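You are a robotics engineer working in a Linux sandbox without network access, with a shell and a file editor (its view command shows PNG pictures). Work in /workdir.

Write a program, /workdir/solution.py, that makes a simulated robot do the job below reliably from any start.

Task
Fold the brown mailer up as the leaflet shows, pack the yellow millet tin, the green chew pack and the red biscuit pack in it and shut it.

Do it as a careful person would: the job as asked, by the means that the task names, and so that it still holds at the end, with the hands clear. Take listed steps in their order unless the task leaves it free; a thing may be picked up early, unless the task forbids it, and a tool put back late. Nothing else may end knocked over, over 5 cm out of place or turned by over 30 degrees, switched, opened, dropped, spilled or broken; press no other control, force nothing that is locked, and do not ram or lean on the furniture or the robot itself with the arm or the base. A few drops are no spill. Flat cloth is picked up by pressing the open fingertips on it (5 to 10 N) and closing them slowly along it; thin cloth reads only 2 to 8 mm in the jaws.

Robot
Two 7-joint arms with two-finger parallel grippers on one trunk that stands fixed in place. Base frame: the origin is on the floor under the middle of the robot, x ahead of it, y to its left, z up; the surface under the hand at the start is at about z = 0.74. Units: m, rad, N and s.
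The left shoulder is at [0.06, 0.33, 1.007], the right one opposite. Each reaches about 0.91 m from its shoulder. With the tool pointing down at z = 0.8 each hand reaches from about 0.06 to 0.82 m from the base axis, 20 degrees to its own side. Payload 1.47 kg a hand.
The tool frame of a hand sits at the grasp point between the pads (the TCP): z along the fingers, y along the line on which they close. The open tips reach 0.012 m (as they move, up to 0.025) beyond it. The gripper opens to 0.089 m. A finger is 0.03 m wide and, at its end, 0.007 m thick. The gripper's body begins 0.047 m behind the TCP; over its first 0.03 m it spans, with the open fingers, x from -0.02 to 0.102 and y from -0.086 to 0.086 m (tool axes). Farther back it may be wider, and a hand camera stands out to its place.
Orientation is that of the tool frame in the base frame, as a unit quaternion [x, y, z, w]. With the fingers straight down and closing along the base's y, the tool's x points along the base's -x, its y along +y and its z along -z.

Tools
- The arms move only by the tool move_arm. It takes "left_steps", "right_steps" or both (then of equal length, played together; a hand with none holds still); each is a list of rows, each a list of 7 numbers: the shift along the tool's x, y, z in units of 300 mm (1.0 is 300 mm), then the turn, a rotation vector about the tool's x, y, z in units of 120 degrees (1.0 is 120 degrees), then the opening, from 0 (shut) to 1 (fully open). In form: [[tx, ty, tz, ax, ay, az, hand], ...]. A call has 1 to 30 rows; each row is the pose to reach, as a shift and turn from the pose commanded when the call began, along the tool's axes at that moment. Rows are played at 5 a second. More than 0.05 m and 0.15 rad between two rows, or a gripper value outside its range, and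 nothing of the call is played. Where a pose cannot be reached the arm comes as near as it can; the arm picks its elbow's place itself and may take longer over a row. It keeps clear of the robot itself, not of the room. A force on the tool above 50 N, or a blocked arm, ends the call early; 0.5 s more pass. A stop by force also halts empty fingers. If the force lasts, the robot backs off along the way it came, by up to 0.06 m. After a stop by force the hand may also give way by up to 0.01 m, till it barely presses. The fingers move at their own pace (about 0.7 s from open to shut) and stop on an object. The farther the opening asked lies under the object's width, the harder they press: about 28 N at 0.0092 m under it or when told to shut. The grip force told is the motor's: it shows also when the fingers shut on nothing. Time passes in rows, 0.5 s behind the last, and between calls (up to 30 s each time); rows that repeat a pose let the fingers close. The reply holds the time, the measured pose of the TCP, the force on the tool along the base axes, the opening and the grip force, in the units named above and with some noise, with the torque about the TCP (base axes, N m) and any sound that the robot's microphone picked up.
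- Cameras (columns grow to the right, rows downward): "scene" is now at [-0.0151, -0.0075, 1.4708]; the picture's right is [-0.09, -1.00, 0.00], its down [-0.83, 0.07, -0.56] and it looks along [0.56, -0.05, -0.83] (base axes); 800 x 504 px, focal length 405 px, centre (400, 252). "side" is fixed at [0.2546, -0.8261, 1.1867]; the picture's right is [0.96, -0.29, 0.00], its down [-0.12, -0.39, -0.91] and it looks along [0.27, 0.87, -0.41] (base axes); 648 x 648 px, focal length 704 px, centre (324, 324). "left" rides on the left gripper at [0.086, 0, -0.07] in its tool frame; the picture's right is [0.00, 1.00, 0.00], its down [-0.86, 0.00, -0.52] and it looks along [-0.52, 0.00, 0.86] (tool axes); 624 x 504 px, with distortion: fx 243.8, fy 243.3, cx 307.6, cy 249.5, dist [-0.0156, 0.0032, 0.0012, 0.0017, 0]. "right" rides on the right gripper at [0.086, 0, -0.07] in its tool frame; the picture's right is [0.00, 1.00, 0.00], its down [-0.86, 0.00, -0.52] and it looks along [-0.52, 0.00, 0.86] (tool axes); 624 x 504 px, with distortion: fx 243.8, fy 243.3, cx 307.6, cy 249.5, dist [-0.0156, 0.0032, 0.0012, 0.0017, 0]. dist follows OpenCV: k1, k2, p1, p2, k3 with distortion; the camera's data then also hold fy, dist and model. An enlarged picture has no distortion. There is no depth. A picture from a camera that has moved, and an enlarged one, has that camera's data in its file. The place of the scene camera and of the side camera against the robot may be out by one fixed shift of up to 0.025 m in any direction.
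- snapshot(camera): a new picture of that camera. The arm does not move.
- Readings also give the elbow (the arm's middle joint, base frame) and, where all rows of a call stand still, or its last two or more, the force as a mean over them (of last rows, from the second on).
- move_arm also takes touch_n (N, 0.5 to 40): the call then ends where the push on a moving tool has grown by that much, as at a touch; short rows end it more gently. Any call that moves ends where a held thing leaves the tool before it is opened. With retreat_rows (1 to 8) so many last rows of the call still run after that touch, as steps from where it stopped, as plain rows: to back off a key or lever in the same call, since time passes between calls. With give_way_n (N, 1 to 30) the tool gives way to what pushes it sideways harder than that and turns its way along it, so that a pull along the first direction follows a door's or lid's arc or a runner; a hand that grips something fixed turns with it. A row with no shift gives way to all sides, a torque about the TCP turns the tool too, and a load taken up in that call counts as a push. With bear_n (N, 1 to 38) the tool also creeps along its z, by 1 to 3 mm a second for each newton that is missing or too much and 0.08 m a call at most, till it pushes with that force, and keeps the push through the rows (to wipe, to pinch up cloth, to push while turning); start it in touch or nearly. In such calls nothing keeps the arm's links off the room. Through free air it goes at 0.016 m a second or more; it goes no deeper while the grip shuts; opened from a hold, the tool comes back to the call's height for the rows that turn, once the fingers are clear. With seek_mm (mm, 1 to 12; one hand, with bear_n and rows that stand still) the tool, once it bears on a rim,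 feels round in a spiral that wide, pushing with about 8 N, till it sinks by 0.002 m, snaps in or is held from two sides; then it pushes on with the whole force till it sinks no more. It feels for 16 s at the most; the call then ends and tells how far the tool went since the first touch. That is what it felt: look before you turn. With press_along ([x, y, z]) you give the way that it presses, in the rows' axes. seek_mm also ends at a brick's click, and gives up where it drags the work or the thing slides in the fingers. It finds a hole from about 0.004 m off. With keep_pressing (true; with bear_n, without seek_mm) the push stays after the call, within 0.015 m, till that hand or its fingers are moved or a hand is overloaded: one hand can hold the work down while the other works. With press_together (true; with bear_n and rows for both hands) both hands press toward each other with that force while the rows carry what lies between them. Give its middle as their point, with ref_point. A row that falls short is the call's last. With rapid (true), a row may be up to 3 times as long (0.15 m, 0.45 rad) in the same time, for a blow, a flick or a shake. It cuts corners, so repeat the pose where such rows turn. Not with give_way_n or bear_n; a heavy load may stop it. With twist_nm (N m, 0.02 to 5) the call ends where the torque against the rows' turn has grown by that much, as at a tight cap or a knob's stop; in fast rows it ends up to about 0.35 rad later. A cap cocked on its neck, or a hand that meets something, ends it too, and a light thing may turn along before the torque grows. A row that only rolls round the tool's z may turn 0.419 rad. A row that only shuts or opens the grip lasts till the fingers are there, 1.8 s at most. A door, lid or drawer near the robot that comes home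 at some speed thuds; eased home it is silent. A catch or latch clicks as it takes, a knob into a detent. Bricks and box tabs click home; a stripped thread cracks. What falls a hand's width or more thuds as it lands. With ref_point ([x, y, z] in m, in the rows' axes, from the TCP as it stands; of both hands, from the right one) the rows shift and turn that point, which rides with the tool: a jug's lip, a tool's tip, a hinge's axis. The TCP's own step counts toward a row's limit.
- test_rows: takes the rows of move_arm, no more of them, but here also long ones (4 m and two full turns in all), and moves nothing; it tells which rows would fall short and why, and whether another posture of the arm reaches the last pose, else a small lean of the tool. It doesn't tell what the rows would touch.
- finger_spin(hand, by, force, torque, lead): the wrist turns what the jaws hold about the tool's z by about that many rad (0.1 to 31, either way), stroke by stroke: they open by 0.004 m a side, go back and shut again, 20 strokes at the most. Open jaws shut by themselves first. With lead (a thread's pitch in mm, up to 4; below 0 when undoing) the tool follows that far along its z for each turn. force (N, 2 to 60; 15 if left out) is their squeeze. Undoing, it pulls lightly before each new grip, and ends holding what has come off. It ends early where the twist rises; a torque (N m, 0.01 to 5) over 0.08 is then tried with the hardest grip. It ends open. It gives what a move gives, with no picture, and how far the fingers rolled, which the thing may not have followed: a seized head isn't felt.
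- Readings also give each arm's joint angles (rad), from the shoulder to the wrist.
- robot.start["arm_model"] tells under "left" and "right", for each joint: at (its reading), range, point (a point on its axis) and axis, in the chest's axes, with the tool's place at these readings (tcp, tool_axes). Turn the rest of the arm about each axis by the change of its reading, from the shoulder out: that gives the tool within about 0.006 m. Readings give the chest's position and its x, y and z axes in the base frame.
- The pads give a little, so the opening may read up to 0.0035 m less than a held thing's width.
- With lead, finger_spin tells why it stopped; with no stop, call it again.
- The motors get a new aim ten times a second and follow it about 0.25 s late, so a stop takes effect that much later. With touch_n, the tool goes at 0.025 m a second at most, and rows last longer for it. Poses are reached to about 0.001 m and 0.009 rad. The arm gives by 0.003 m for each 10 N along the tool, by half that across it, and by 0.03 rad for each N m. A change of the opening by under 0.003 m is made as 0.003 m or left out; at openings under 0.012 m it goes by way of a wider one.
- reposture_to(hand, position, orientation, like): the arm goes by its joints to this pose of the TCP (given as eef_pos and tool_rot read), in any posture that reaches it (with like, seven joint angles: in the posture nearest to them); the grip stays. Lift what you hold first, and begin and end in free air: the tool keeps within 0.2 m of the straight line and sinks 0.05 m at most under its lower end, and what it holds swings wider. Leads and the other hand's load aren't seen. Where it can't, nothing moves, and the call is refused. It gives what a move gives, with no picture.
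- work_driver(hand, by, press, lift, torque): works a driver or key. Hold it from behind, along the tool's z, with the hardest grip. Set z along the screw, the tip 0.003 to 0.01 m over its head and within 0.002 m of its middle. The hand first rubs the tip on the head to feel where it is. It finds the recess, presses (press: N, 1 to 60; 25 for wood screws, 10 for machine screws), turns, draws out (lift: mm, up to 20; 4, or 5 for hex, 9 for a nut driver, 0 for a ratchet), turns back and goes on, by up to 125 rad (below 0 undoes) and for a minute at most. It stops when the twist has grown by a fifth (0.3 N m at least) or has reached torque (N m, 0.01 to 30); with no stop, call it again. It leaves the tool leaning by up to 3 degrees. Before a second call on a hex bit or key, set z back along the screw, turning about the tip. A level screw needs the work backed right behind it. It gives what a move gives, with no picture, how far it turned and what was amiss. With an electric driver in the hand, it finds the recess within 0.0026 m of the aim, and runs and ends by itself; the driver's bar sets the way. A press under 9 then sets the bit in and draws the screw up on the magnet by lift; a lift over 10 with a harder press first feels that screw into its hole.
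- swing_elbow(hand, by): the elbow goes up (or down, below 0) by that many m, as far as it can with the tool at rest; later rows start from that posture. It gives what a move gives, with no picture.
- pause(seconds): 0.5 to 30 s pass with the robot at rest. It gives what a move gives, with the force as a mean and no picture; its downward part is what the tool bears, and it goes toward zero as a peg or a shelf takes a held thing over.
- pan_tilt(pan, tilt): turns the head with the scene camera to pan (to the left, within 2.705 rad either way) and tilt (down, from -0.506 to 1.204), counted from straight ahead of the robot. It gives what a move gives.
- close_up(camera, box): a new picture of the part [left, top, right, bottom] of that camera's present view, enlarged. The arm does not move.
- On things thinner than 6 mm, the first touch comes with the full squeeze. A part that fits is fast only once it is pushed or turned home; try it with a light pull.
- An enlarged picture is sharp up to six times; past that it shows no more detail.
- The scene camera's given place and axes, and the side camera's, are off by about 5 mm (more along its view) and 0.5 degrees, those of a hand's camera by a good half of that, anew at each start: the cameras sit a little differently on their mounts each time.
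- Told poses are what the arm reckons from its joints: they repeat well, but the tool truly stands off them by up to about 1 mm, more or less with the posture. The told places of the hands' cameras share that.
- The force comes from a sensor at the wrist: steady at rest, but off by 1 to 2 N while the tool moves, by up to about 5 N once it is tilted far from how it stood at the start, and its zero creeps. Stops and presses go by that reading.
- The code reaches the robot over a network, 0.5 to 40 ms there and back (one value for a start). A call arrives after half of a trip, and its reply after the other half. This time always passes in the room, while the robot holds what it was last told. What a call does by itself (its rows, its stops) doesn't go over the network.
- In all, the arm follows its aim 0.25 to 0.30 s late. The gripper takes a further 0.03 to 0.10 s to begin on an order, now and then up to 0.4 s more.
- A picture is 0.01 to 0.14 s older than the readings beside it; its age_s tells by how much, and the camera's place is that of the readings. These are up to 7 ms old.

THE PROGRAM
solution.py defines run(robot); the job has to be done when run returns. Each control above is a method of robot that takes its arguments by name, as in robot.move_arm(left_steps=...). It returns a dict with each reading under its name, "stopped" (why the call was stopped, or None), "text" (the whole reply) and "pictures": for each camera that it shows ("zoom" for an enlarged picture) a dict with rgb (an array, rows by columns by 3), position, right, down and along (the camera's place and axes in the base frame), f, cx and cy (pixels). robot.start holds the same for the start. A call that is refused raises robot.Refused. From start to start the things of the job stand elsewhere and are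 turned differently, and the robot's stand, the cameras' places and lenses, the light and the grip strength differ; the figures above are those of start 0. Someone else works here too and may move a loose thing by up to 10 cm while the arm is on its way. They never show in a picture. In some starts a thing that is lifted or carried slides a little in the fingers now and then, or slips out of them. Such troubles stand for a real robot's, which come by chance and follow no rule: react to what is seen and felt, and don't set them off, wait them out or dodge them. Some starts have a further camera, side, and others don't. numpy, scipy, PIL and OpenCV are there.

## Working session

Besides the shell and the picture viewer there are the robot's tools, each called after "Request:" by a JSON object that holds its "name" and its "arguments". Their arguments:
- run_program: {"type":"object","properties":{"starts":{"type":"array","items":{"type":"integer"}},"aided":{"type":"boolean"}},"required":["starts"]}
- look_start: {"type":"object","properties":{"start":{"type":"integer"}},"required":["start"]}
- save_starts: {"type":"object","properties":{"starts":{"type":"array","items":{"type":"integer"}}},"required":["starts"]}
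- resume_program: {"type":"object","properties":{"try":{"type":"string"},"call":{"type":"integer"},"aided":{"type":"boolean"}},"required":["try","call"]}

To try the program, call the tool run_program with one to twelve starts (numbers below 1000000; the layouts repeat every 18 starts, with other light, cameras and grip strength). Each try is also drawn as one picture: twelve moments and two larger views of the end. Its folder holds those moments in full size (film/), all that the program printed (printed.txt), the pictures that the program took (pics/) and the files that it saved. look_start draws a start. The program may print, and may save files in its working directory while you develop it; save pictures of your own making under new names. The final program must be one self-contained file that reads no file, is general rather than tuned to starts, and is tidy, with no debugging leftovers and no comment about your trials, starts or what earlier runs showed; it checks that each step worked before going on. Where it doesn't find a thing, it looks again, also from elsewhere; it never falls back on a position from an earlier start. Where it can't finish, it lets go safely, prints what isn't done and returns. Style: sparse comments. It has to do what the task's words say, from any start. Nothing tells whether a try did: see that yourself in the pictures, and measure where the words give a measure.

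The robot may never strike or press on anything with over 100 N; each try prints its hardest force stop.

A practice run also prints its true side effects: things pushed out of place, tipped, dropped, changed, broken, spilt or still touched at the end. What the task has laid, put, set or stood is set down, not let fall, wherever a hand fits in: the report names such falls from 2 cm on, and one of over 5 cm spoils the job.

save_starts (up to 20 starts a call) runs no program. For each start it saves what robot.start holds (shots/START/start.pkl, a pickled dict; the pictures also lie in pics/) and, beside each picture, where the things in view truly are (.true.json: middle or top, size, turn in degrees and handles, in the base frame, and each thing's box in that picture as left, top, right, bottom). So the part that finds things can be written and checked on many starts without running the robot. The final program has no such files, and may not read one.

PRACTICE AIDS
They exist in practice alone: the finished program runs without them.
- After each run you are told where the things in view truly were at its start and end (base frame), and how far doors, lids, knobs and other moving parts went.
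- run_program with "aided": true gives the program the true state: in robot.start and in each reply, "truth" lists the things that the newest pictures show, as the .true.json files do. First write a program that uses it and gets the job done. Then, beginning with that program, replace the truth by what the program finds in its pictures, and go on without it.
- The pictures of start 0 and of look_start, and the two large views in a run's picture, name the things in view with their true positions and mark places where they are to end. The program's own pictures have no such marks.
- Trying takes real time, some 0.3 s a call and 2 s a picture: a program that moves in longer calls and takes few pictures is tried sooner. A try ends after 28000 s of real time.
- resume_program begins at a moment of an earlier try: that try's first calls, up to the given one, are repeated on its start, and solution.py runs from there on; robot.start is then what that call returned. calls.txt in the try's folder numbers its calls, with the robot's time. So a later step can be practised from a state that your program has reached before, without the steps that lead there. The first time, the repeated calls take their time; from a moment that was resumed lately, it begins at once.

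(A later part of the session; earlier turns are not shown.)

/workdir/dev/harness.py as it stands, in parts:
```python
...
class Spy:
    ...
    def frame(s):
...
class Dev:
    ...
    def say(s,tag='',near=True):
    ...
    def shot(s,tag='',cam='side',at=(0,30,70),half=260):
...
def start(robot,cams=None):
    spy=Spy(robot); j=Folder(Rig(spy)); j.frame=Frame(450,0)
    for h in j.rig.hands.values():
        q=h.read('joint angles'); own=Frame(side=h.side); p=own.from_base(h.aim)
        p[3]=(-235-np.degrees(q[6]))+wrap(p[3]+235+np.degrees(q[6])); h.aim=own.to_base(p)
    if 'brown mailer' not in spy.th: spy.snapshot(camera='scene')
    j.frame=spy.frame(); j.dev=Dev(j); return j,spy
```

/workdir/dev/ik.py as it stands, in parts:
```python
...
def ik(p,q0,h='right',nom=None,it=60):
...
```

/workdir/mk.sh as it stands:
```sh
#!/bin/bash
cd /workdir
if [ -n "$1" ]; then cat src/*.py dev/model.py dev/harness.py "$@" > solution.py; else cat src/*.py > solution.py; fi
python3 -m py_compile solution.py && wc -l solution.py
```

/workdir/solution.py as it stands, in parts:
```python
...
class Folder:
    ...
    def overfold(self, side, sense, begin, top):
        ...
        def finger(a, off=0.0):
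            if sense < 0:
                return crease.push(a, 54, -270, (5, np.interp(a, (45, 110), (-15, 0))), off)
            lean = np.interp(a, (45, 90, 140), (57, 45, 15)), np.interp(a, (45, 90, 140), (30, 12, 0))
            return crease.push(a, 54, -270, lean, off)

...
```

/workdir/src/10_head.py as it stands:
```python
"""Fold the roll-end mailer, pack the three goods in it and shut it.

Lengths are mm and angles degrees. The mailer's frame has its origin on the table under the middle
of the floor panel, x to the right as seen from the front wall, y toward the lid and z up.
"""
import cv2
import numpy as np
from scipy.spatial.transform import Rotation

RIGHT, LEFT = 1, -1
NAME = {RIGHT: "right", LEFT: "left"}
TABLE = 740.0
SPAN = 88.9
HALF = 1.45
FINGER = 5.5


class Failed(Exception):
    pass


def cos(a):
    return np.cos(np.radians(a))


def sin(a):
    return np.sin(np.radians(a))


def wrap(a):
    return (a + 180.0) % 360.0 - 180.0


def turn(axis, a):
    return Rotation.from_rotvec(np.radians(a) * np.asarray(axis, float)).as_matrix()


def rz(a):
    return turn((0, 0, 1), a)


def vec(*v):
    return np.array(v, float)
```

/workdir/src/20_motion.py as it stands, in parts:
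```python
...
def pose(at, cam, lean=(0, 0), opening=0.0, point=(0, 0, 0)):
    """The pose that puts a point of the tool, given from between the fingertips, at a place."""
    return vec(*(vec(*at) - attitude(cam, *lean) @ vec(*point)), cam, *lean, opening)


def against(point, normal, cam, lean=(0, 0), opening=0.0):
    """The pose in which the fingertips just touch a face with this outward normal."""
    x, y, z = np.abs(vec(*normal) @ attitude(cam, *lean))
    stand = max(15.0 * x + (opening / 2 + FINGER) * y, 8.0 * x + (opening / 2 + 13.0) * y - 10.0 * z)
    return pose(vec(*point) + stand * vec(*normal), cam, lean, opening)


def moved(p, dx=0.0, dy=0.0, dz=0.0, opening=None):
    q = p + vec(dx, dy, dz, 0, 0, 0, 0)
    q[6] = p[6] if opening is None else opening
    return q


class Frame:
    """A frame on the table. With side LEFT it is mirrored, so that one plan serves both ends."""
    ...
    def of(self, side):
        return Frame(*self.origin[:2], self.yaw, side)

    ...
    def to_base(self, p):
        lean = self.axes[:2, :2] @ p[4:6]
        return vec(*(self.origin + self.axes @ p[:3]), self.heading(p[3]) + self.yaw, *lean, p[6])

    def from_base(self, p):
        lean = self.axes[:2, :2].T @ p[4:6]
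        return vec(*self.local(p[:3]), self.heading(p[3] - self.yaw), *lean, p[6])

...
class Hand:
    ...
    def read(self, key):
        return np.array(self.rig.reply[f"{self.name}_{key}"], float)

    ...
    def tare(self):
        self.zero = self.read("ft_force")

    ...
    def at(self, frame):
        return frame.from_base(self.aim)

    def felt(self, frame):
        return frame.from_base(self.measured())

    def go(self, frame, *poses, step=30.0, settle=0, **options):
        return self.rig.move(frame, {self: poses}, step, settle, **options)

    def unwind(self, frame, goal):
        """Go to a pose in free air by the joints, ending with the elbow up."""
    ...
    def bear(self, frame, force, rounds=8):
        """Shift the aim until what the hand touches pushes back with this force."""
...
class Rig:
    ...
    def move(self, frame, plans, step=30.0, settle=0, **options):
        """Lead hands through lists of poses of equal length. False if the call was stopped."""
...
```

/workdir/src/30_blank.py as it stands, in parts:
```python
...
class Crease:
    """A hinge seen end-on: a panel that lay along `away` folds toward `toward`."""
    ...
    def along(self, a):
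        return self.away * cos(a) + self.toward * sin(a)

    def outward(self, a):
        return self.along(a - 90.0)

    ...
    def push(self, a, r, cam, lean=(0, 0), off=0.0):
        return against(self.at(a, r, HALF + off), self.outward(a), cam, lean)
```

Request:
{"name": "resume_program", "arguments": {"try": "017_start0", "call": 26}}

```text
start 0: the program ran to its end; ended at 50 s after 1 calls; force stops 1, the hardest at 50 N; side effects: treat mailer is still touched; picture: runs/019_start0/film.png
truly, at the start (base frame, m): brown mailer middle [0.453, -0.07, 0.741], turned -69.0 degrees; yellow millet tin middle [0.6, 0.274, 0.748], turned 97.0 degrees; brown mailer inside top [0.457, -0.068, 0.743], turned -69.0 degrees; green chew pack middle [0.386, -0.354, 0.748], turned 30.0 degrees; red biscuit pack middle [0.571, -0.404, 0.748], turned -151.0 degrees; brown mailer left wall top middle [0.393, 0.087, 0.741], turned to 0.0 degrees (shut 90.0, open 0.0); brown mailer left inner wall middle [0.38, 0.12, 0.741], turned to 0.0 degrees (shut 90.0, open 0.0); brown mailer left outer wall middle [0.406, 0.053, 0.741], turned to -0.0 degrees (shut 90.0, open 0.0); brown mailer right front ear middle [0.414, -0.213, 0.741], turned to -0.0 degrees (shut 90.0, open 0.0); brown mailer left front ear middle [0.328, 0.011, 0.741], turned to -0.0 degrees (shut 90.0, open 0.0); brown mailer left back ear middle [0.493, 0.074, 0.741], turned to 0.0 degrees (shut 90.0, open 0.0); brown mailer right outer wall middle [0.501, -0.192, 0.741], turned to -0.0 degrees (shut 90.0, open 0.0); brown mailer right wall top middle [0.514, -0.226, 0.741], turned to 0.0 degrees (shut 90.0, open 0.0); brown mailer right inner wall middle [0.527, -0.26,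 0.741], turned to 0.0 degrees (shut 90.0, open 0.0); brown mailer front wall middle [0.37, -0.102, 0.741], turned to 0.0 degrees (shut 90.0, open 0.0); brown mailer left lid wing middle [0.579, 0.098, 0.741], turned to 0.0 degrees (shut 90.0, open 0.0)
truly, at the end (base frame, m): brown mailer middle [0.454, -0.024, 0.741], turned -80.0 degrees; yellow millet tin middle [0.6, 0.274, 0.748], turned 97.0 degrees; brown mailer inside top [0.458, -0.024, 0.743], turned -80.0 degrees; green chew pack middle [0.386, -0.354, 0.748], turned 30.0 degrees; red biscuit pack middle [0.571, -0.404, 0.748], turned -151.0 degrees; brown mailer front wall middle [0.366, -0.04, 0.742], turned to 1.1 degrees (shut 90.0, open 0.0); brown mailer right front ear middle [0.388, -0.158, 0.742], turned to 0.0 degrees (shut 90.0, open 0.0); brown mailer back wall middle [0.542, -0.009, 0.741], turned to 0.0 degrees (shut 90.0, open 0.0); brown mailer left outer wall middle [0.431, 0.105, 0.742], turned to 0.2 degrees (shut 90.0, open 0.0); brown mailer right outer wall middle [0.477, -0.154, 0.742], turned to 0.0 degrees (shut 90.0, open 0.0); brown mailer left back ear middle [0.519, 0.109, 0.742], turned to 0.0 degrees (shut 90.0, open 0.0); brown mailer right back ear middle [0.562, -0.127, 0.742], turned to 0.1 degrees (shut 90.0, open 0.0); brown mailer left front ear middle [0.346, 0.078, 0.742], turned to 0.0 degrees (shut 90.0, open 0.0); brown mailer left wall top middle [0.424, 0.141, 0.742], turned to -0.0 degrees (shut 90.0, open 0.0); brown mailer right wall top middle [0.483, -0.19, 0.742], turned to 0.2 degrees (shut 90.0, open 0.0); brown mailer lid middle [0.629, 0.007, 0.741], turned to -0.0 degrees (shut 90.0, open 0.0)
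truly, parts that move: brown mailer left wall top turns from 90 (shut) to 0 (open) degrees: 0 at the start, 0 to 0 on the way, -0 at the end; brown mailer left inner wall turns from 90 (shut) to 0 (open) degrees: 0 at the start, 0 to 0 on the way, 0 at the end; brown mailer left outer wall turns from 90 (shut) to 0 (open) degrees: -0 at the start, -0 to 0.2 on the way, 0.2 at the end; brown mailer right front ear turns from 90 (shut) to 0 (open) degrees: -0 at the start, -0 to -0 on the way, 0 at the end; brown mailer left front ear turns from 90 (shut) to 0 (open) degrees: -0 at the start, -0 to -0 on the way, 0 at the end; brown mailer left back ear turns from 90 (shut) to 0 (open) degrees: 0 at the start, 0 to 0 on the way, 0 at the end; brown mailer right outer wall turns from 90 (shut) to 0 (open) degrees: -0 at the start, -0 to -0 on the way, 0 at the end; brown mailer right wall top turns from 90 (shut) to 0 (open) degrees: 0 at the start, 0 to 0.2 on the way, 0.2 at the end
9 49.9 stopped in row 3 (left hand): the force on the tool passed its limit at 50 N (the readings are from after the stop); the commanded pose is now the measured one L [0.873, 0.422, -0.159, 2.192, 1.14, 0.365, 1.419] [-1.1, -0.1, 3.2] [457.0, -23.0, 771.2] R [0.1, 0.0, 0.1]
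time: 49.9
left_eef_pos: [0.457, -0.023, 0.7712]
left_tool_rot: [0.632, 0.742, -0.141, 0.174]
left_ft_force: [-1.1, -0.1, 3.2]
left_ft_torque: [0.15, 0.04, 0.01]
left_width: 0.0
left_finger_force: 22.3
left_joint angles: [0.873, 0.422, -0.159, 2.192, 1.14, 0.365, 1.419]
left_elbow: [0.174, 0.207, 1.
```

```bash
cd /workdir
cat > src/60_fold.py <<'E'

UP = vec(0, 0, 1)
PARK = (250, 0, 230)


class Folder:
    """Steps are planned for the right hand, in a frame that is mirrored for the left one."""

    def __init__(self, rig):
        self.rig, self.frame = rig, None

    def end(self, side):
        return self.rig.hands[side], self.frame.of(side)

    def park(self, side, cam=None):
        hand, home = self.rig.hands[side], Frame(450, 0, side=side)
        p = hand.at(home)
        goal = pose(PARK, np.clip(p[3], -360, -120) if cam is None else cam, opening=p[6])
        hand.go(home, moved(p, dz=max(0, 170 - p[2])), pose(PARK, np.clip(p[3], -360, -120), opening=p[6]))
        hand.unwind(home, goal)

    def reach(self, side, goal, height=170.0):
        """Come to a pose from above, having turned the wrist well off to the hand's own side."""
        hand, f = self.end(side)
        if abs(goal[3] - hand.at(f)[3]) > 45:
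            self.park(side, goal[3])
        p = hand.at(f)
        hand.go(f, moved(p, dz=max(0, height - p[2])), moved(goal, dz=max(0, height - goal[2])), goal, settle=2)
        hand.tare()

    def hold(self, side, x, y, force=24.0, lean=(28, 0), cam=-360, opening=0.0, z=2 * HALF, height=170.0):
        hand, f = self.end(side)
        spot = against((x, y, z), UP, cam, lean, opening)
        self.reach(side, moved(spot, dz=12), height)
        hand.go(f, moved(spot, dz=-2), step=5, settle=1)
        hand.bear(f, force * UP)

    def let_go(self, side):
        hand, f = self.end(side)
        hand.go(f, moved(hand.felt(f), dz=1), moved(hand.felt(f), dz=15), step=5)

    def pry(self, side, crease, radius, cam, preload, top, slant=0.0):
        """Lift a flat panel by the friction of a fingertip that bears on its cut edge."""
        hand, f = self.end(side)
        out = rz(slant) @ crease.away

        def finger(a, r):
            return pose(crease.at(a, r) + FINGER * out - HALF * UP, cam)

        self.reach(side, moved(finger(0, radius + 4), dz=10))
        hand.go(f, moved(finger(0, radius + 4), dz=-2), step=4, settle=2)
        for _ in range(10):
            force = hand.force(f)
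            lack = preload + 1.0 - force @ out
            print('   ', force, hand.felt(f)[:3])
            if abs(lack) < 0.8:
                break
            sink = np.clip(0.4 * (force[2] - 2.5), -1.5, 1.0) - 0.2 * lack / preload
            hand.go(f, moved(hand.at(f), *(sink * UP - np.clip(0.5 * lack, -2, 2) * out)), step=1, settle=1)
        offset = hand.at(f)[:3] - finger(0, radius)[:3]
        r, last = radius + offset @ crease.away, 0
        offset -= (r - radius) * crease.away
        for a in (4, 9, 15, 22, 30, 40, 55, 70, 85, top):
            if a > top or a == last:
                continue
            hand.go(f, *(moved(finger(b, r - 0.4), *offset) for b in np.linspace(last, a, 5)[1:]), step=8, settle=1)
            force = hand.force(f)
            self.dev.say(f'pry {a} r={r:.1f} rad={force @ crease.along(a):.1f} tan={force @ crease.outward(a):.1f}', a > 60)
            want = preload * np.interp(a, (25, 50), (1.0, 0.75))
            r -= 0.2 + np.clip((want - force @ crease.along(a)) * 0.4, -1.5, 1.5)
            last = a
        back = np.linspace(top, 0.645 * (top - 17.5) + 5, 6)
        hand.go(f, *(moved(finger(a, r), *offset) for a in back), finger(back[-1], radius + 20), step=12)

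    def overfold(self, side, sense, top):
        """Push the front (sense -1) or back wall well past upright, so that it springs back to upright."""
        hand, f = self.end(side)

        def finger(a, x=55.0, r=56.0, off=0.0):
            crease = Crease((x, sense * 56.3, HALF), (0, sense, 0))
            lean = np.interp(a, (110, 122, 147), (0, 15, 5)) if sense > 0 else np.interp(a, (45, 110), (-12, 0))
            return pose(crease.at(a, r, HALF + off) + FINGER * crease.away, -360, (8, lean))

        far = (128, 148) if sense > 0 else (55, 59)
        self.reach(side, finger(36, far[0], far[1] + 25), 0)
        hand.go(f, finger(36, *far), step=10)
        self.dev.say('at wall')
        hand.go(f, *(finger(a, *far) for a in np.linspace(36, 122, 18)), step=12, settle=1)
        self.dev.say('122')
        hand.go(f, finger(124, 55, far[1] - 3), finger(126), step=10, settle=1)
        self.dev.say('126')
        for a in (135, 141, top):
            hand.go(f, finger(a), step=4, settle=1)
            self.dev.say(f'over {a}')
        self.dev.shot('over')
        hand.go(f, finger(135), finger(122), finger(120, 55, far[1] - 3), finger(118, *far),
                *(finger(a, *far) for a in np.linspace(110, 72, 6)), finger(72, far[0], far[1] + 30), step=12)
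        self.dev.say('free')
E
cat > dev/t1.py <<'E'
def drag(j, goal):
    f=j.frame; base=Frame()
    for s in (RIGHT,LEFT): j.hold(s,131,0,force=7,lean=(15,0),cam=-270)
    plans={}
    for s in (RIGHT,LEFT):
        hand,g=j.end(s); p=hand.at(g); n=8
        plans[hand]=[base.from_base(Frame(*(f.origin+(goal.origin-f.origin)*k/n)[:2],f.yaw+(goal.yaw-f.yaw)*k/n,s).to_base(p)) for k in range(1,n+1)]
    j.rig.move(base,plans,8,1)
    j.frame=goal; j.dev.say('dragged'); j.let_go(RIGHT); j.let_go(LEFT); j.dev.say('off')
def run(robot):
    j,spy=start(robot); d=j.dev
    drag(j,Frame(460,-10))
    j.park(LEFT,-360); j.park(RIGHT,-360); spy.snapshot(camera='scene'); j.frame=spy.frame(); d.say('look')
    j.hold(LEFT,0,5); d.say('hold')
    j.frame=spy.frame()
    j.pry(RIGHT,Crease((50,-56.3,HALF),(0,-1,0)),66,-360,9,100); d.say('front up'); d.shot('pried')
    j.let_go(LEFT); j.hold(LEFT,20,44,force=15,height=0); d.say('hold'); j.frame=spy.frame()
    j.overfold(RIGHT,-1,147)
    j.let_go(LEFT); j.hold(LEFT,0,-3,force=22,height=0); d.say('hold'); j.frame=spy.frame()
    j.pry(RIGHT,Crease((128,56.3,HALF),(0,1,0)),155.6,-379,4.5,100,-19); d.say('back up'); d.shot('pried')
    j.let_go(LEFT); j.hold(LEFT,185,0,force=24,opening=88,lean=(25,0)); d.say('hold'); j.frame=spy.frame()
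    j.overfold(RIGHT,1,147)
    j.park(RIGHT); j.let_go(LEFT); j.park(LEFT); d.say('end'); d.shot('end')
E
./mk.sh dev/t1.py
```

```text
541 solution.py
```

Request:
{"name": "run_program", "arguments": {"starts": [0], "aided": true}}

```text
start 0: the program ran to its end; ended at 202 s after 115 calls; force stops 1, the hardest at 50 N; side effects: none; picture: runs/020_start0/film.png
truly, at the start (base frame, m): brown mailer middle [0.453, -0.07, 0.741], turned -69.0 degrees; yellow millet tin middle [0.6, 0.274, 0.748], turned 97.0 degrees; brown mailer inside top [0.457, -0.068, 0.743], turned -69.0 degrees; green chew pack middle [0.386, -0.354, 0.748], turned 30.0 degrees; red biscuit pack middle [0.571, -0.404, 0.748], turned -151.0 degrees; brown mailer left wall top middle [0.393, 0.087, 0.741], turned to 0.0 degrees (shut 90.0, open 0.0); brown mailer left inner wall middle [0.38, 0.12, 0.741], turned to 0.0 degrees (shut 90.0, open 0.0); brown mailer left outer wall middle [0.406, 0.053, 0.741], turned to -0.0 degrees (shut 90.0, open 0.0); brown mailer right front ear middle [0.414, -0.213, 0.741], turned to -0.0 degrees (shut 90.0, open 0.0); brown mailer left front ear middle [0.328, 0.011, 0.741], turned to -0.0 degrees (shut 90.0, open 0.0); brown mailer left back ear middle [0.493, 0.074, 0.741], turned to 0.0 degrees (shut 90.0, open 0.0); brown mailer right outer wall middle [0.501, -0.192, 0.741], turned to -0.0 degrees (shut 90.0, open 0.0); brown mailer right wall top middle [0.514, -0.226, 0.741], turned to 0.0 degrees (shut 90.0, open 0.0); brown mailer right inner wall middle [0.527, -0.26, 0.741], turned to 0.0 degrees (shut 90.0, open 0.0); brown mailer front wall middle [0.37, -0.102, 0.741], turned to 0.0 degrees (shut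 90.0, open 0.0); brown mailer left lid wing middle [0.579, 0.098, 0.741], turned to 0.0 degrees (shut 90.0, open 0.0)
truly, at the end (base frame, m): brown mailer middle [0.465, -0.022, 0.743], turned -84.0 degrees; yellow millet tin middle [0.6, 0.274, 0.748], turned 97.0 degrees; brown mailer inside top [0.469, -0.021, 0.744], turned -84.0 degrees; green chew pack middle [0.386, -0.354, 0.748], turned 30.0 degrees; red biscuit pack middle [0.571, -0.404, 0.748], turned -151.0 degrees; brown mailer left inner wall middle [0.444, 0.181, 0.743], turned to 0.5 degrees (shut 90.0, open 0.0); brown mailer right inner wall middle [0.485, -0.224, 0.743], turned to -0.0 degrees (shut 90.0, open 0.0); brown mailer right wall top middle [0.482, -0.189, 0.743], turned to 0.3 degrees (shut 90.0, open 0.0); brown mailer left wall top middle [0.448, 0.145, 0.743], turned to -0.5 degrees (shut 90.0, open 0.0); brown mailer right outer wall middle [0.478, -0.153, 0.743], turned to 0.0 degrees (shut 90.0, open 0.0); brown mailer right front ear middle [0.389, -0.15, 0.745], turned to 0.0 degrees (shut 90.0, open 0.0); brown mailer left outer wall middle [0.451, 0.109, 0.743], turned to 0.0 degrees (shut 90.0, open 0.0); brown mailer left back ear middle [0.54, 0.106, 0.742], turned to 0.0 degrees (shut 90.0, open 0.0); brown mailer left front ear middle [0.365, 0.089, 0.745], turned to 0.0 degrees (shut 90.0, open 0.0); brown mailer right back ear middle [0.564, -0.132, 0.742], turned to 0.0 degrees (shut 90.0, open 0.0); brown mailer left lid wing middle [0.63, 0.107, 0.742], turned to -0.0 degrees (shut 90.0, open 0.0)
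truly, parts that move: brown mailer left wall top turns from 90 (shut) to 0 (open) degrees: 0 at the start, -0.5 to 0.5 on the way, -0.5 at the end; brown mailer left inner wall turns from 90 (shut) to 0 (open) degrees: 0 at the start, 0 to 0.6 on the way, 0.5 at the end; brown mailer left outer wall turns from 90 (shut) to 0 (open) degrees: -0 at the start, -0 to 0.3 on the way, 0 at the end; brown mailer right front ear turns from 90 (shut) to 0 (open) degrees: -0 at the start, -0 to -0 on the way, 0 at the end; brown mailer left front ear turns from 90 (shut) to 0 (open) degrees: -0 at the start, -0 to -0 on the way, 0 at the end; brown mailer left back ear turns from 90 (shut) to 0 (open) degrees: 0 at the start, 0 to 0 on the way, 0 at the end; brown mailer right outer wall turns from 90 (shut) to 0 (open) degrees: -0 at the start, -0 to -0 on the way, 0 at the end; brown mailer right wall top turns from 90 (shut) to 0 (open) degrees: 0 at the start, 0 to 0.4 on the way, 0.3 at the end
1 1.3]
#45 pry 40 r=49.9 rad=0.2 tan=0.3 d[-0.7  3.5]/0.9  Fl[0.4 0.1 1.2]
#46 pry 55 r=48.2 rad=0.1 tan=0.4 d[-0.7  3.5]/0.9  Fl[0.3 0.1 1.3]
#47 pry 70 r=46.5 rad=0.2 tan=0.2 d[-0.7  3.5]/0.9  Fl[ 0.3 -0.   1.4]
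#48 pry 85 r=44.8 rad=-0.1 tan=0.4 d[-0.7  3.5]/0.9  Fl[0.3 0.2 1.4] !hh24body
#49 pry 100 r=43.1 rad=-0.1 tan=0.5 d[-0.7  3.5]/0.9  Fl[ 0.3 -0.   1.3] !hh23body
#50 front up d[-0.7  3.5]/0.9  Fl[0.3 0.3 1.1]
#58 hold d[-0.5  3.7]/1.2  Fl[-1.3 -1.6 14.7]
#60 at wall d[0. 0.]/0.0  Fl[-1.4 -1.8 14.4]
#61 122 d[0.  0.2]/-0.0  Fl[-1.3 -1.8 14.4]
#62 126 d[0.  0.2]/-0.0  Fl[-1.4 -1.8 14.6]
#63 over 135 d[0.  0.2]/-0.0  Fl[-1.3 -1.8 14.8]
#64 over 141 d[0.  0.2]/-0.0  Fl[-1.3 -1.5 14.4]
#65 over 147 d[0.  0.2]/-0.0  Fl[-1.6 -1.6 14.7]
#67 free d[0.  0.2]/-0.0  Fl[-1.4 -1.6 14. ]
#74 hold d[0.9 0.7]/-0.2  Fl[-0.6 -0.  20.5]
    [ 0.8 -1.6  3.7] [129.6 221.7   0. ]
    [1.2 1.2 2.6] [128.7 220.8  -0.3]
    [0.7 1.5 2.7] [128.6 218.9  -0.2]
    [1.7 3.  2.2] [128.2 218.    0. ]
    [1.7 5.5 1.4] [128.1 217.8   0.1]
#81 pry 4 r=153.0 rad=5.2 tan=0.9 d[-0.  -0.2]/-0.0 back=2 lid=2 Fr[ 1.7  5.2 -0.5] Fl[-0.8 -0.6 21. ]
#82 pry 9 r=153.1 rad=5.8 tan=0.7 d[-0.  -0.2]/-0.0 back=5 Rwing=3 lid=4 Fr[1.7 5.9 0.2] Fl[-0.8 -0.7 20.9]
#83 pry 15 r=153.4 rad=4.7 tan=1.4 d[-0.  -0.2]/-0.0 back=9 Rwing=6 lid=7 Fr[ 1.6  4.9 -0.1] Fl[-0.9 -1.  21.3]
#84 pry 22 r=153.3 rad=4.5 tan=1.9 d[-0.  -0.4]/-0.2 back=13 Rwing=8 lid=10 Fr[ 1.6  4.9 -0.1] Fl[-0.9 -0.8 21.1]
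#85 pry 30 r=153.1 rad=4.8 tan=2.3 d[-0.1 -0.6]/-0.2 back=19 Rwing=10 lid=13 Fr[1.  5.3 0.4] Fl[-1.  -1.  20.9]
#86 pry 40 r=153.1 rad=0.1 tan=0.2 d[-0.2 -0.4]/-0.3 back=2 Fl[-0.9 -0.5 20.7]
#87 pry 55 r=151.4 rad=0.3 tan=0.1 d[-0.  -0.4]/-0.2 back=2 Fl[-0.9 -0.6 20.7]
#88 pry 70 r=150.0 rad=0.4 tan=0.2 d[-0.  -0.4]/-0.2 back=2 Fl[-0.8 -0.5 20.7]
#89 pry 85 r=148.6 rad=0.1 tan=0.1 d[-0.  -0.4]/-0.2 back=2 Fl[-0.8 -0.7 20.7]
#90 pry 100 r=147.1 rad=-0.1 tan=0.1 d[-0.  -0.4]/-0.2 back=2 Fl[-0.8 -0.5 20.8]
#91 back up d[-0.  -0.4]/-0.2 back=2 Fl[-0.5 -0.4 20.7]
#98 hold d[-0.1 -0.2]/-0.1 back=2 Fl[-0.2 -1.5 22.5]
#100 at wall d[-0.1  0.3]/0.0 back=2 Fl[-0.1 -2.  22.7]
#102 122 d[0.1 0.2]/-0.0 back~=2 Fl[-0.1 -2.  22.6]
#103 126 d[0.1 0. ]/0.1 back=2 Fl[-0.  -2.  22.4]
#104 over 135 d[0.1 0. ]/0.1 back=2 Fl[ 0.1 -1.8 22.5]
#105 over 141 d[0.1 0. ]/0.1 back=2 Fl[ 0.  -1.8 22.4]
#106 over 147 d[0.1 0. ]/0.1 back=2 Fl[ 0.1 -1.9 22.4]
#109 free d[0.1 0. ]/0.1 back=2 Fl[ 0.5 -1.7 21.9]
#114 end d[0.1 0.2]/-0.0 tilt1 back~=2
```

```bash
cd /workdir; cat > out.sh <<'E'
#!/bin/bash
# the part of the last run's print that the tool's reply cut off
f=$(ls -d /workdir/runs/* | tail -1)/printed.txt; n=$(wc -c < $f); head -c $(( n > 2900 ? n - 2900 : 0 )) $f | cut -c1-${1:-200}
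E
chmod +x out.sh; ./out.sh
```

```text
#17 dragged d[12.2  0. ]/5.2  Fr[2.9 2.1 7.2] Fl[ 1.9 -2.6  7.8]
#19 off d[11.3  0.3]/5.0 
#24 look d[0. 0.]/0.0 
#29 hold d[0.7 0.2]/-0.0  Fl[-0.9 -1.9 22.5]
    [ 0.8 -3.4  6. ] [  49.6 -132.5    0. ]
    [ 0.1 -1.9  2.9] [  49.5 -130.5   -0.1]
    [ 0.  -2.1  3.3] [  49.7 -128.8   -0.1]
    [-0.6 -6.   5. ] [  49.7 -128.4   -0.1]
    [ 0.1 -7.5  4.2] [  50.  -127.9   -0.1]
    [-0.1 -9.   4.9] [  50.  -127.7   -0.1]
    [-0.1 -8.   2.3] [  50.3 -127.    -0.3]
    [-0.2 -8.2  2.5] [  50.4 -126.7   -0.3]
    [  1.2 -10.    4. ] [  50.7 -126.6   -0.1]
  >>#40 stopped in row 2 (left hand): the force on the tool passed its limit at 50 N (the readings are from aft
```

```bash
cd /workdir; cat > dev/t2.py <<'E'
def run(robot):
    j,spy=start(robot); d=j.dev
    R,L=j.rig.hands[RIGHT],j.rig.hands[LEFT]
    first=True
    for x,y,force,lean,cam,pre in [(0,5,24,(28,0),-360,10),(0,5,24,(28,0),-360,10),(0,5,24,(28,5),-350,10),(0,5,24,(28,5),-350,10),(0,5,24,(28,5),-350,10),(15,5,24,(28,0),-360,10),(15,5,24,(28,0),-360,10),(0,30,24,(28,0),-360,10),(0,30,24,(28,0),-360,10),(0,5,24,(28,0),-360,7),(0,5,24,(28,0),-360,7),(0,5,16,(28,0),-360,7),(0,5,30,(28,5),-350,10),(0,5,30,(28,0),-360,10)]:
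        j.hold(LEFT,x,y,force=force,lean=lean,cam=cam,height=170 if first else 0); j.frame=f=spy.frame()
        c=Crease((50,-56.3,HALF),(0,-1,0)); out=c.away
        fin=lambda a,r: pose(c.at(a,r)+FINGER*out-HALF*UP,-360)
        j.reach(RIGHT,moved(fin(0,69),dz=10),170 if first else 0); first=False
        R.go(f,moved(fin(0,69),dz=-0.7),step=4,settle=1)
        r=66-pre*0.6
        R.go(f,moved(fin(0,r),dz=0.8),step=2,settle=1); F0=R.force(f); z0=L.felt(f)[2]-15*sin(lean[0])
        ok=R.go(f,*(moved(fin(a,r-a*0.12),dz=0.8) for a in (2,4,6,8,10,12,14,16)),settle=1)
        print(x,y,force,lean,cam,pre,'F0',F0,'z',round(z0,1),'ok',ok,end=' '); d.say('',False)
        if ok: R.go(f,fin(8,r),fin(1,r),fin(1,70),step=4)
        R.go(f,moved(fin(0,75),dz=15)); j.let_go(LEFT)
E
./mk.sh dev/t2.py
```

```text
534 solution.py
```

Request:
{"name": "resume_program", "arguments": {"try": "020_start0", "call": 24, "aided": true}}

```text
start 0: the program ran to its end; ended at 313 s after 178 calls; force stops 2, the hardest at 50 N; side effects: none; picture: runs/021_start0/film.png
truly, at the start (base frame, m): brown mailer middle [0.453, -0.07, 0.741], turned -69.0 degrees; yellow millet tin middle [0.6, 0.274, 0.748], turned 97.0 degrees; brown mailer inside top [0.457, -0.068, 0.743], turned -69.0 degrees; green chew pack middle [0.386, -0.354, 0.748], turned 30.0 degrees; red biscuit pack middle [0.571, -0.404, 0.748], turned -151.0 degrees; brown mailer left wall top middle [0.393, 0.087, 0.741], turned to 0.0 degrees (shut 90.0, open 0.0); brown mailer left inner wall middle [0.38, 0.12, 0.741], turned to 0.0 degrees (shut 90.0, open 0.0); brown mailer left outer wall middle [0.406, 0.053, 0.741], turned to -0.0 degrees (shut 90.0, open 0.0); brown mailer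 right front ear middle [0.414, -0.213, 0.741], turned to -0.0 degrees (shut 90.0, open 0.0); brown mailer left front ear middle [0.328, 0.011, 0.741], turned to -0.0 degrees (shut 90.0, open 0.0); brown mailer left back ear middle [0.493, 0.074, 0.741], turned to 0.0 degrees (shut 90.0, open 0.0); brown mailer right outer wall middle [0.501, -0.192, 0.741], turned to -0.0 degrees (shut 90.0, open 0.0); brown mailer right wall top middle [0.514, -0.226, 0.741], turned to 0.0 degrees (shut 90.0, open 0.0); brown mailer right inner wall middle [0.527, -0.26, 0.741], turned to 0.0 degrees (shut 90.0, open 0.0); brown mailer front wall middle [0.37, -0.102, 0.741], turned to 0.0 degrees (shut 90.0, open 0.0); brown mailer left lid wing middle [0.579, 0.098, 0.741], turned to 0.0 degrees (shut 90.0, open 0.0)
truly, at the end (base frame, m): brown mailer middle [0.485, -0.022, 0.741], turned -76.0 degrees; yellow millet tin middle [0.6, 0.274, 0.748], turned 97.0 degrees; brown mailer inside top [0.489, -0.021, 0.743], turned -76.0 degrees; green chew pack middle [0.386, -0.354, 0.748], turned 30.0 degrees; red biscuit pack middle [0.571, -0.404, 0.748], turned -151.0 degrees; brown mailer front wall middle [0.399, -0.045, 0.742], turned to 0.7 degrees (shut 90.0, open 0.0); brown mailer right front ear middle [0.43, -0.161, 0.742], turned to 0.0 degrees (shut 90.0, open 0.0); brown mailer back wall middle [0.572, 0.0, 0.742], turned to 0.0 degrees (shut 90.0, open 0.0); brown mailer left outer wall middle [0.452, 0.105, 0.742], turned to 0.2 degrees (shut 90.0, open 0.0); brown mailer left back ear middle [0.541, 0.116, 0.742], turned to 0.0 degrees (shut 90.0, open 0.0); brown mailer left front ear middle [0.37, 0.072, 0.742], turned to 0.0 degrees (shut 90.0, open 0.0);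 brown mailer right outer wall middle [0.518, -0.15, 0.742], turned to 0.0 degrees (shut 90.0, open 0.0); brown mailer right back ear middle [0.601, -0.117, 0.742], turned to 0.1 degrees (shut 90.0, open 0.0); brown mailer left wall top middle [0.443, 0.14, 0.742], turned to 0.1 degrees (shut 90.0, open 0.0); brown mailer lid middle [0.657, 0.022, 0.742], turned to -0.0 degrees (shut 90.0, open 0.0); brown mailer right wall top middle [0.527, -0.185, 0.742], turned to 0.2 degrees (shut 90.0, open 0.0)
truly, parts that move: brown mailer left wall top turns from 90 (shut) to 0 (open) degrees: 0 at the start, 0 to 0.5 on the way, 0.1 at the end; brown mailer left inner wall turns from 90 (shut) to 0 (open) degrees: 0 at the start, -0.1 to 0 on the way, -0.1 at the end; brown mailer left outer wall turns from 90 (shut) to 0 (open) degrees: -0 at the start, -0 to 0.8 on the way, 0.2 at the end; brown mailer right front ear turns from 90 (shut) to 0 (open) degrees: -0 at the start, -0 to -0 on the way, 0 at the end; brown mailer left front ear turns from 90 (shut) to 0 (open) degrees: -0 at the start, -0 to -0 on the way, 0 at the end; brown mailer left back ear turns from 90 (shut) to 0 (open) degrees: 0 at the start, 0 to 0 on the way, 0 at the end; brown mailer right outer wall turns from 90 (shut) to 0 (open) degrees: -0 at the start, -0 to 0.1 on the way, 0 at the end; brown mailer right wall top turns from 90 (shut) to 0 (open) degrees: 0 at the start, 0 to 0.4 on the way, 0.2 at the end
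0 5 24 (28, 0) -360 10 F0 [ 1.1 -9.4  3.2] z 2.7 ok True #10  d[-0.3  1.6]/0.8 front=11 Fr[ 1.6 -8.7 -1.5] Fl[-0.   1.9 21.4]
0 5 24 (28, 0) -360 10 F0 [ 1.2 -8.7  3.3] z 2.7 ok True #22  d[0.2 2. ]/0.7 front=12 Fr[ 1.6 -7.9 -1.9] Fl[-1.4  0.1 21.8]
0 5 24 (28, 5) -350 10 F0 [ 1.2 -9.1  3.4] z 2.5 ok True #34  d[-0.1  2.6]/0.9  Fl[-1.5 -0.  22.1]
0 5 24 (28, 5) -350 10 F0 [ 1.1 -9.1  2.9] z 2.5 ok True #48  d[0.1 2. ]/0.8  Fl[-0.4  0.2 24.2]
  >>#60 stopped in row 6 (left hand): the force on the tool passed its limit at 50 N (the readings are from after the stop); the commanded pose is now the measured one
0 5 24 (28, 5) -350 10 F0 [-0.2  0.1  0.2] z 3.0 ok True #61  d[-0.5  2.3]/0.9  Fl[-0.7  0.   1.1]
15 5 24 (28, 0) -360 10 F0 [ 1.  -8.8  5.1] z 2.4 ok True #74  d[0.  1.6]/0.8  Fl[ 0.7  0.7 21.7]
15 5 24 (28, 0) -360 10 F0 [ 0.  -8.2  4.6] z 2.6 ok True #86  d[0.6 2.3]/1.2 front=11 Fr[ 1.6 -7.2 -1.5] Fl[-0.8  0.8 21.8]
0 30 24 (28, 0) -360 10 F0 [-0.6 -8.6  4.6] z 2.4 ok True #99  d[0.7 1.7]/0.8 front=11 Fr[ 1.2 -7.6 -1.9] Fl[ 0.6  2.5 21.8]
0 30 24 (28, 0) -360 10 F0 [  0.7 -10.    6. ] z 2.5 ok True #113  d[0. 1.]/0.6 front=11 Fr[ 0.3 -8.2 -1.6] Fl[ 0.5  1.4 22.2]
0 5 24 (28, 0) -360 7 F0 [-1.3 -6.7  3.8] z 2.8 ok True #125  d[0. 1.]/0.5  Fl[ 0.  -0.3 20.9]
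0 5 24 (28, 0) -360 7 F0 [-0.2 -6.5  3.4] z 2.6 ok True #137  d[0.4 0.7]/0.6 front=12 Fr[ 0.2 -6.4 -2. ] Fl[-1.2 -0.1 21.1]
0 5 16 (28, 0) -360 7 F0 [-0.2 -7.3  4.5] z 2.5 ok True #150  d[0.1 1.2]/0.6  Fl[ 0.4  0.5 14.5]
  >>#163 stopped in row 6 (left hand): the force on the tool passed its limit at 50 N (the readings are from after the stop); the commanded pose is now the measured one
0 5 30 (28, 5) -350 10 F0 [  0.3 -10.3   5.8] z 2.6 ok False #163  d[0. 1.]/0.4  Fl[-1.3 -1.1  2.9]
0 5 30 (28, 0) -360 10 F0 [ 0.2 -8.9  2.4] z 2.4 ok True #175  d[0.1 0.6]/0.2 front=12 Fr[ 0.2 -9.5 -1.6] Fl[-0.2 -0.7 27.8]
```

```bash
cd /workdir
python3 - <<'E'
p='/workdir/src/60_fold.py'
s=open(p).read()
a=s.index('    def pry(self'); b=s.index('    def overfold(self')
s=s[:a]+'''    def engage(self, hand, f, out, preload, table):
        """Creep against a cut edge until it pushes back, with the tip kept on the table if it stands there."""
        for _ in range(14):
            force = hand.force(f)
            lack = preload + 0.8 * table - force @ out
            if abs(lack) < 0.8:
                return True
            sink = np.clip(0.4 * (force[2] - 2.5), -1.5, 1.0) - 0.2 * lack / preload if table else 0.0
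            hand.go(f, moved(hand.at(f), *(sink * UP - np.clip(0.5 * lack, -2, 2) * out)), step=1, settle=1)
        return False

    def carry(self, hand, f, crease, radius, angles, preload):
        """Lead the engaged edge round its crease. Returns the last angle at which it was still felt."""
        held = angles[0]
        for a0, a1 in zip(angles, angles[1:]):
            start = moved(hand.at(f), *-crease.at(a0, radius))
            hand.go(f, *(moved(start, *crease.at(a, radius - 0.3)) for a in np.linspace(a0, a1, 5)[1:]), step=10, settle=1)
            force = hand.force(f)
            self.dev.say(f'carry {a1:.0f} rad={force @ crease.along(a1):.1f} tan={force @ crease.outward(a1):.1f}', a1 > 60)
            if np.linalg.norm(force) < 0.9:
                break
            held = a1
            lack = preload * np.interp(a1, (30, 60), (1.0, 0.4)) - force @ crease.along(a1)
            hand.aim = hand.aim
            hand.go(f, moved(hand.at(f), *-np.clip(0.4 * lack, -2, 1.5) * crease.along(a1)))
        return held

    def ease_off(self, hand, f, crease, radius, a0, a1):
        start = moved(hand.at(f), *-crease.at(a0, radius))
        way = [moved(start, *crease.at(a, radius)) for a in np.linspace(a0, a1, 6)[1:]]
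        hand.go(f, *way, moved(way[-1], *20 * crease.along(min(a1, 30))), step=12)

    def pry(self, side, crease, radius, cam, preload, top, slant=0.0):
        """Raise a flat panel with the back of a finger. Friction on the cut edge lifts it just far
        enough to leave it standing off the table; then the finger takes it from lower down."""
        hand, f = self.end(side)
        out = rz(slant) @ crease.away
        self.reach(side, pose(crease.at(0, radius + 10) + FINGER * out + 12 * UP, cam))
        spot = pose(crease.at(0, radius + 4) + FINGER * out - (HALF + 2) * UP, cam)
        hand.go(f, moved(spot, dz=12), spot, step=4, settle=2)
        print(self.engage(hand, f, out, preload, True), hand.force(f), hand.felt(f))
        start = moved(hand.at(f), *-crease.at(0, radius))
        hand.go(f, *(moved(start, *crease.at(a, radius - 0.05 * a)) for a in np.arange(2.5, 38, 2.5)), settle=1)
        self.dev.say('stage 1')
        self.ease_off(hand, f, crease, radius, 37.5, 10)
        self.dev.say('rest')
        hand.go(f, pose(crease.at(0, radius + 15) + FINGER * out + 2 * UP, cam), pose(crease.at(0, radius + 6) + FINGER * out + 2 * UP, cam), step=8, settle=2)
        hand.tare()
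        print(self.engage(hand, f, out, 3.0, False), hand.force(f), hand.felt(f))
        self.dev.say('engaged')
        self.carry(hand, f, crease, radius, [9] + [a for a in (17, 27, 38, 50, 65, 80) if a < top - 5] + [top], 4.0)
        self.ease_off(hand, f, crease, radius, top, 0.645 * (top - 17.5))

    def lift_front(self, side):
        hand, f = self.end(side)
        crease = Crease((50, -56.3, HALF), (0, -1, 0))
        self.reach(side, pose((50, -150, 15), -270, (0, -12)))
        hand.go(f, pose((50, -146, -8), -270, (0, -12)), pose((50, -139, -8), -270, (0, -12)), step=8, settle=2)
        print(self.engage(hand, f, crease.away, 5.5, False), hand.force(f), hand.felt(f))
        self.carry(hand, f, crease, 66, (0, 8, 16, 26, 38, 52, 70), 5.5)

'''+s[b:]
a=s.index('        far = (128, 148)'); b=s.index("        self.dev.say('122')")
s=s[:a]+'''        far = (128, 148) if sense > 0 else (50, 56)
        if sense > 0:
            self.reach(side, finger(36, far[0], far[1] + 25), 0)
            hand.go(f, finger(36, *far), step=10)
        self.dev.say('at wall')
        hand.go(f, *(finger(a, *far) for a in np.linspace(36 if sense > 0 else 72, 122, 18)), step=12, settle=1)
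'''+s[b:]
s=s.replace('''            return pose(crease.at(a, r, HALF + off) + FINGER * crease.away, -360, (8, lean))''','''            if sense < 0:
                return crease.push(a, r, -270, (0, lean))
            return pose(crease.at(a, r, HALF + off) + FINGER * crease.away, -360, (8, lean))''').replace("np.interp(a, (45, 110), (-12, 0))","np.interp(a, (80, 120), (-12, 0))").replace("force=24.0","force=18.0")
open(p,'w').write(s)
E
cat > dev/t1.py <<'E'
def drag(j, goal):
    f=j.frame; base=Frame()
    for s in (RIGHT,LEFT): j.hold(s,131,0,force=6,lean=(15,0),cam=-270,height=0 if j.rig.hands[s].at(f)[2]<100 else 170)
    plans={}
    for s in (RIGHT,LEFT):
        hand,g=j.end(s); p=hand.at(g); n=8
        plans[hand]=[base.from_base(Frame(*(f.origin+(goal.origin-f.origin)*k/n)[:2],f.yaw+(goal.yaw-f.yaw)*k/n,s).to_base(p)) for k in range(1,n+1)]
    j.rig.move(base,plans,4,2)
    j.frame=goal; j.dev.say('dragged'); j.let_go(RIGHT); j.let_go(LEFT); j.frame=j.rig.robot.frame()
def run(robot):
    j,spy=start(robot); d=j.dev
    drag(j,Frame(400,0)); drag(j,Frame(400,0))
    j.park(LEFT,-360); j.park(RIGHT,-270); spy.snapshot(camera='scene'); j.frame=spy.frame(); d.say('look')
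    j.hold(LEFT,20,36,force=24); d.say('hold')
    j.frame=spy.frame()
    j.lift_front(RIGHT); d.shot('pried')
    j.overfold(RIGHT,-1,147)
    j.let_go(LEFT); j.hold(LEFT,0,-3,height=0); d.say('hold'); j.frame=spy.frame()
    j.pry(RIGHT,Crease((120,56.3,HALF),(0,1,0)),158.4,-379,6,95,-19); d.say('back up'); d.shot('pried')
    j.let_go(LEFT); j.hold(LEFT,185,0,force=20,opening=88,lean=(25,0)); d.say('hold'); j.frame=spy.frame()
    j.overfold(RIGHT,1,147)
    j.park(RIGHT); j.let_go(LEFT); j.park(LEFT); d.say('end'); d.shot('end')
E
./mk.sh dev/t1.py
```

```text
571 solution.py
```

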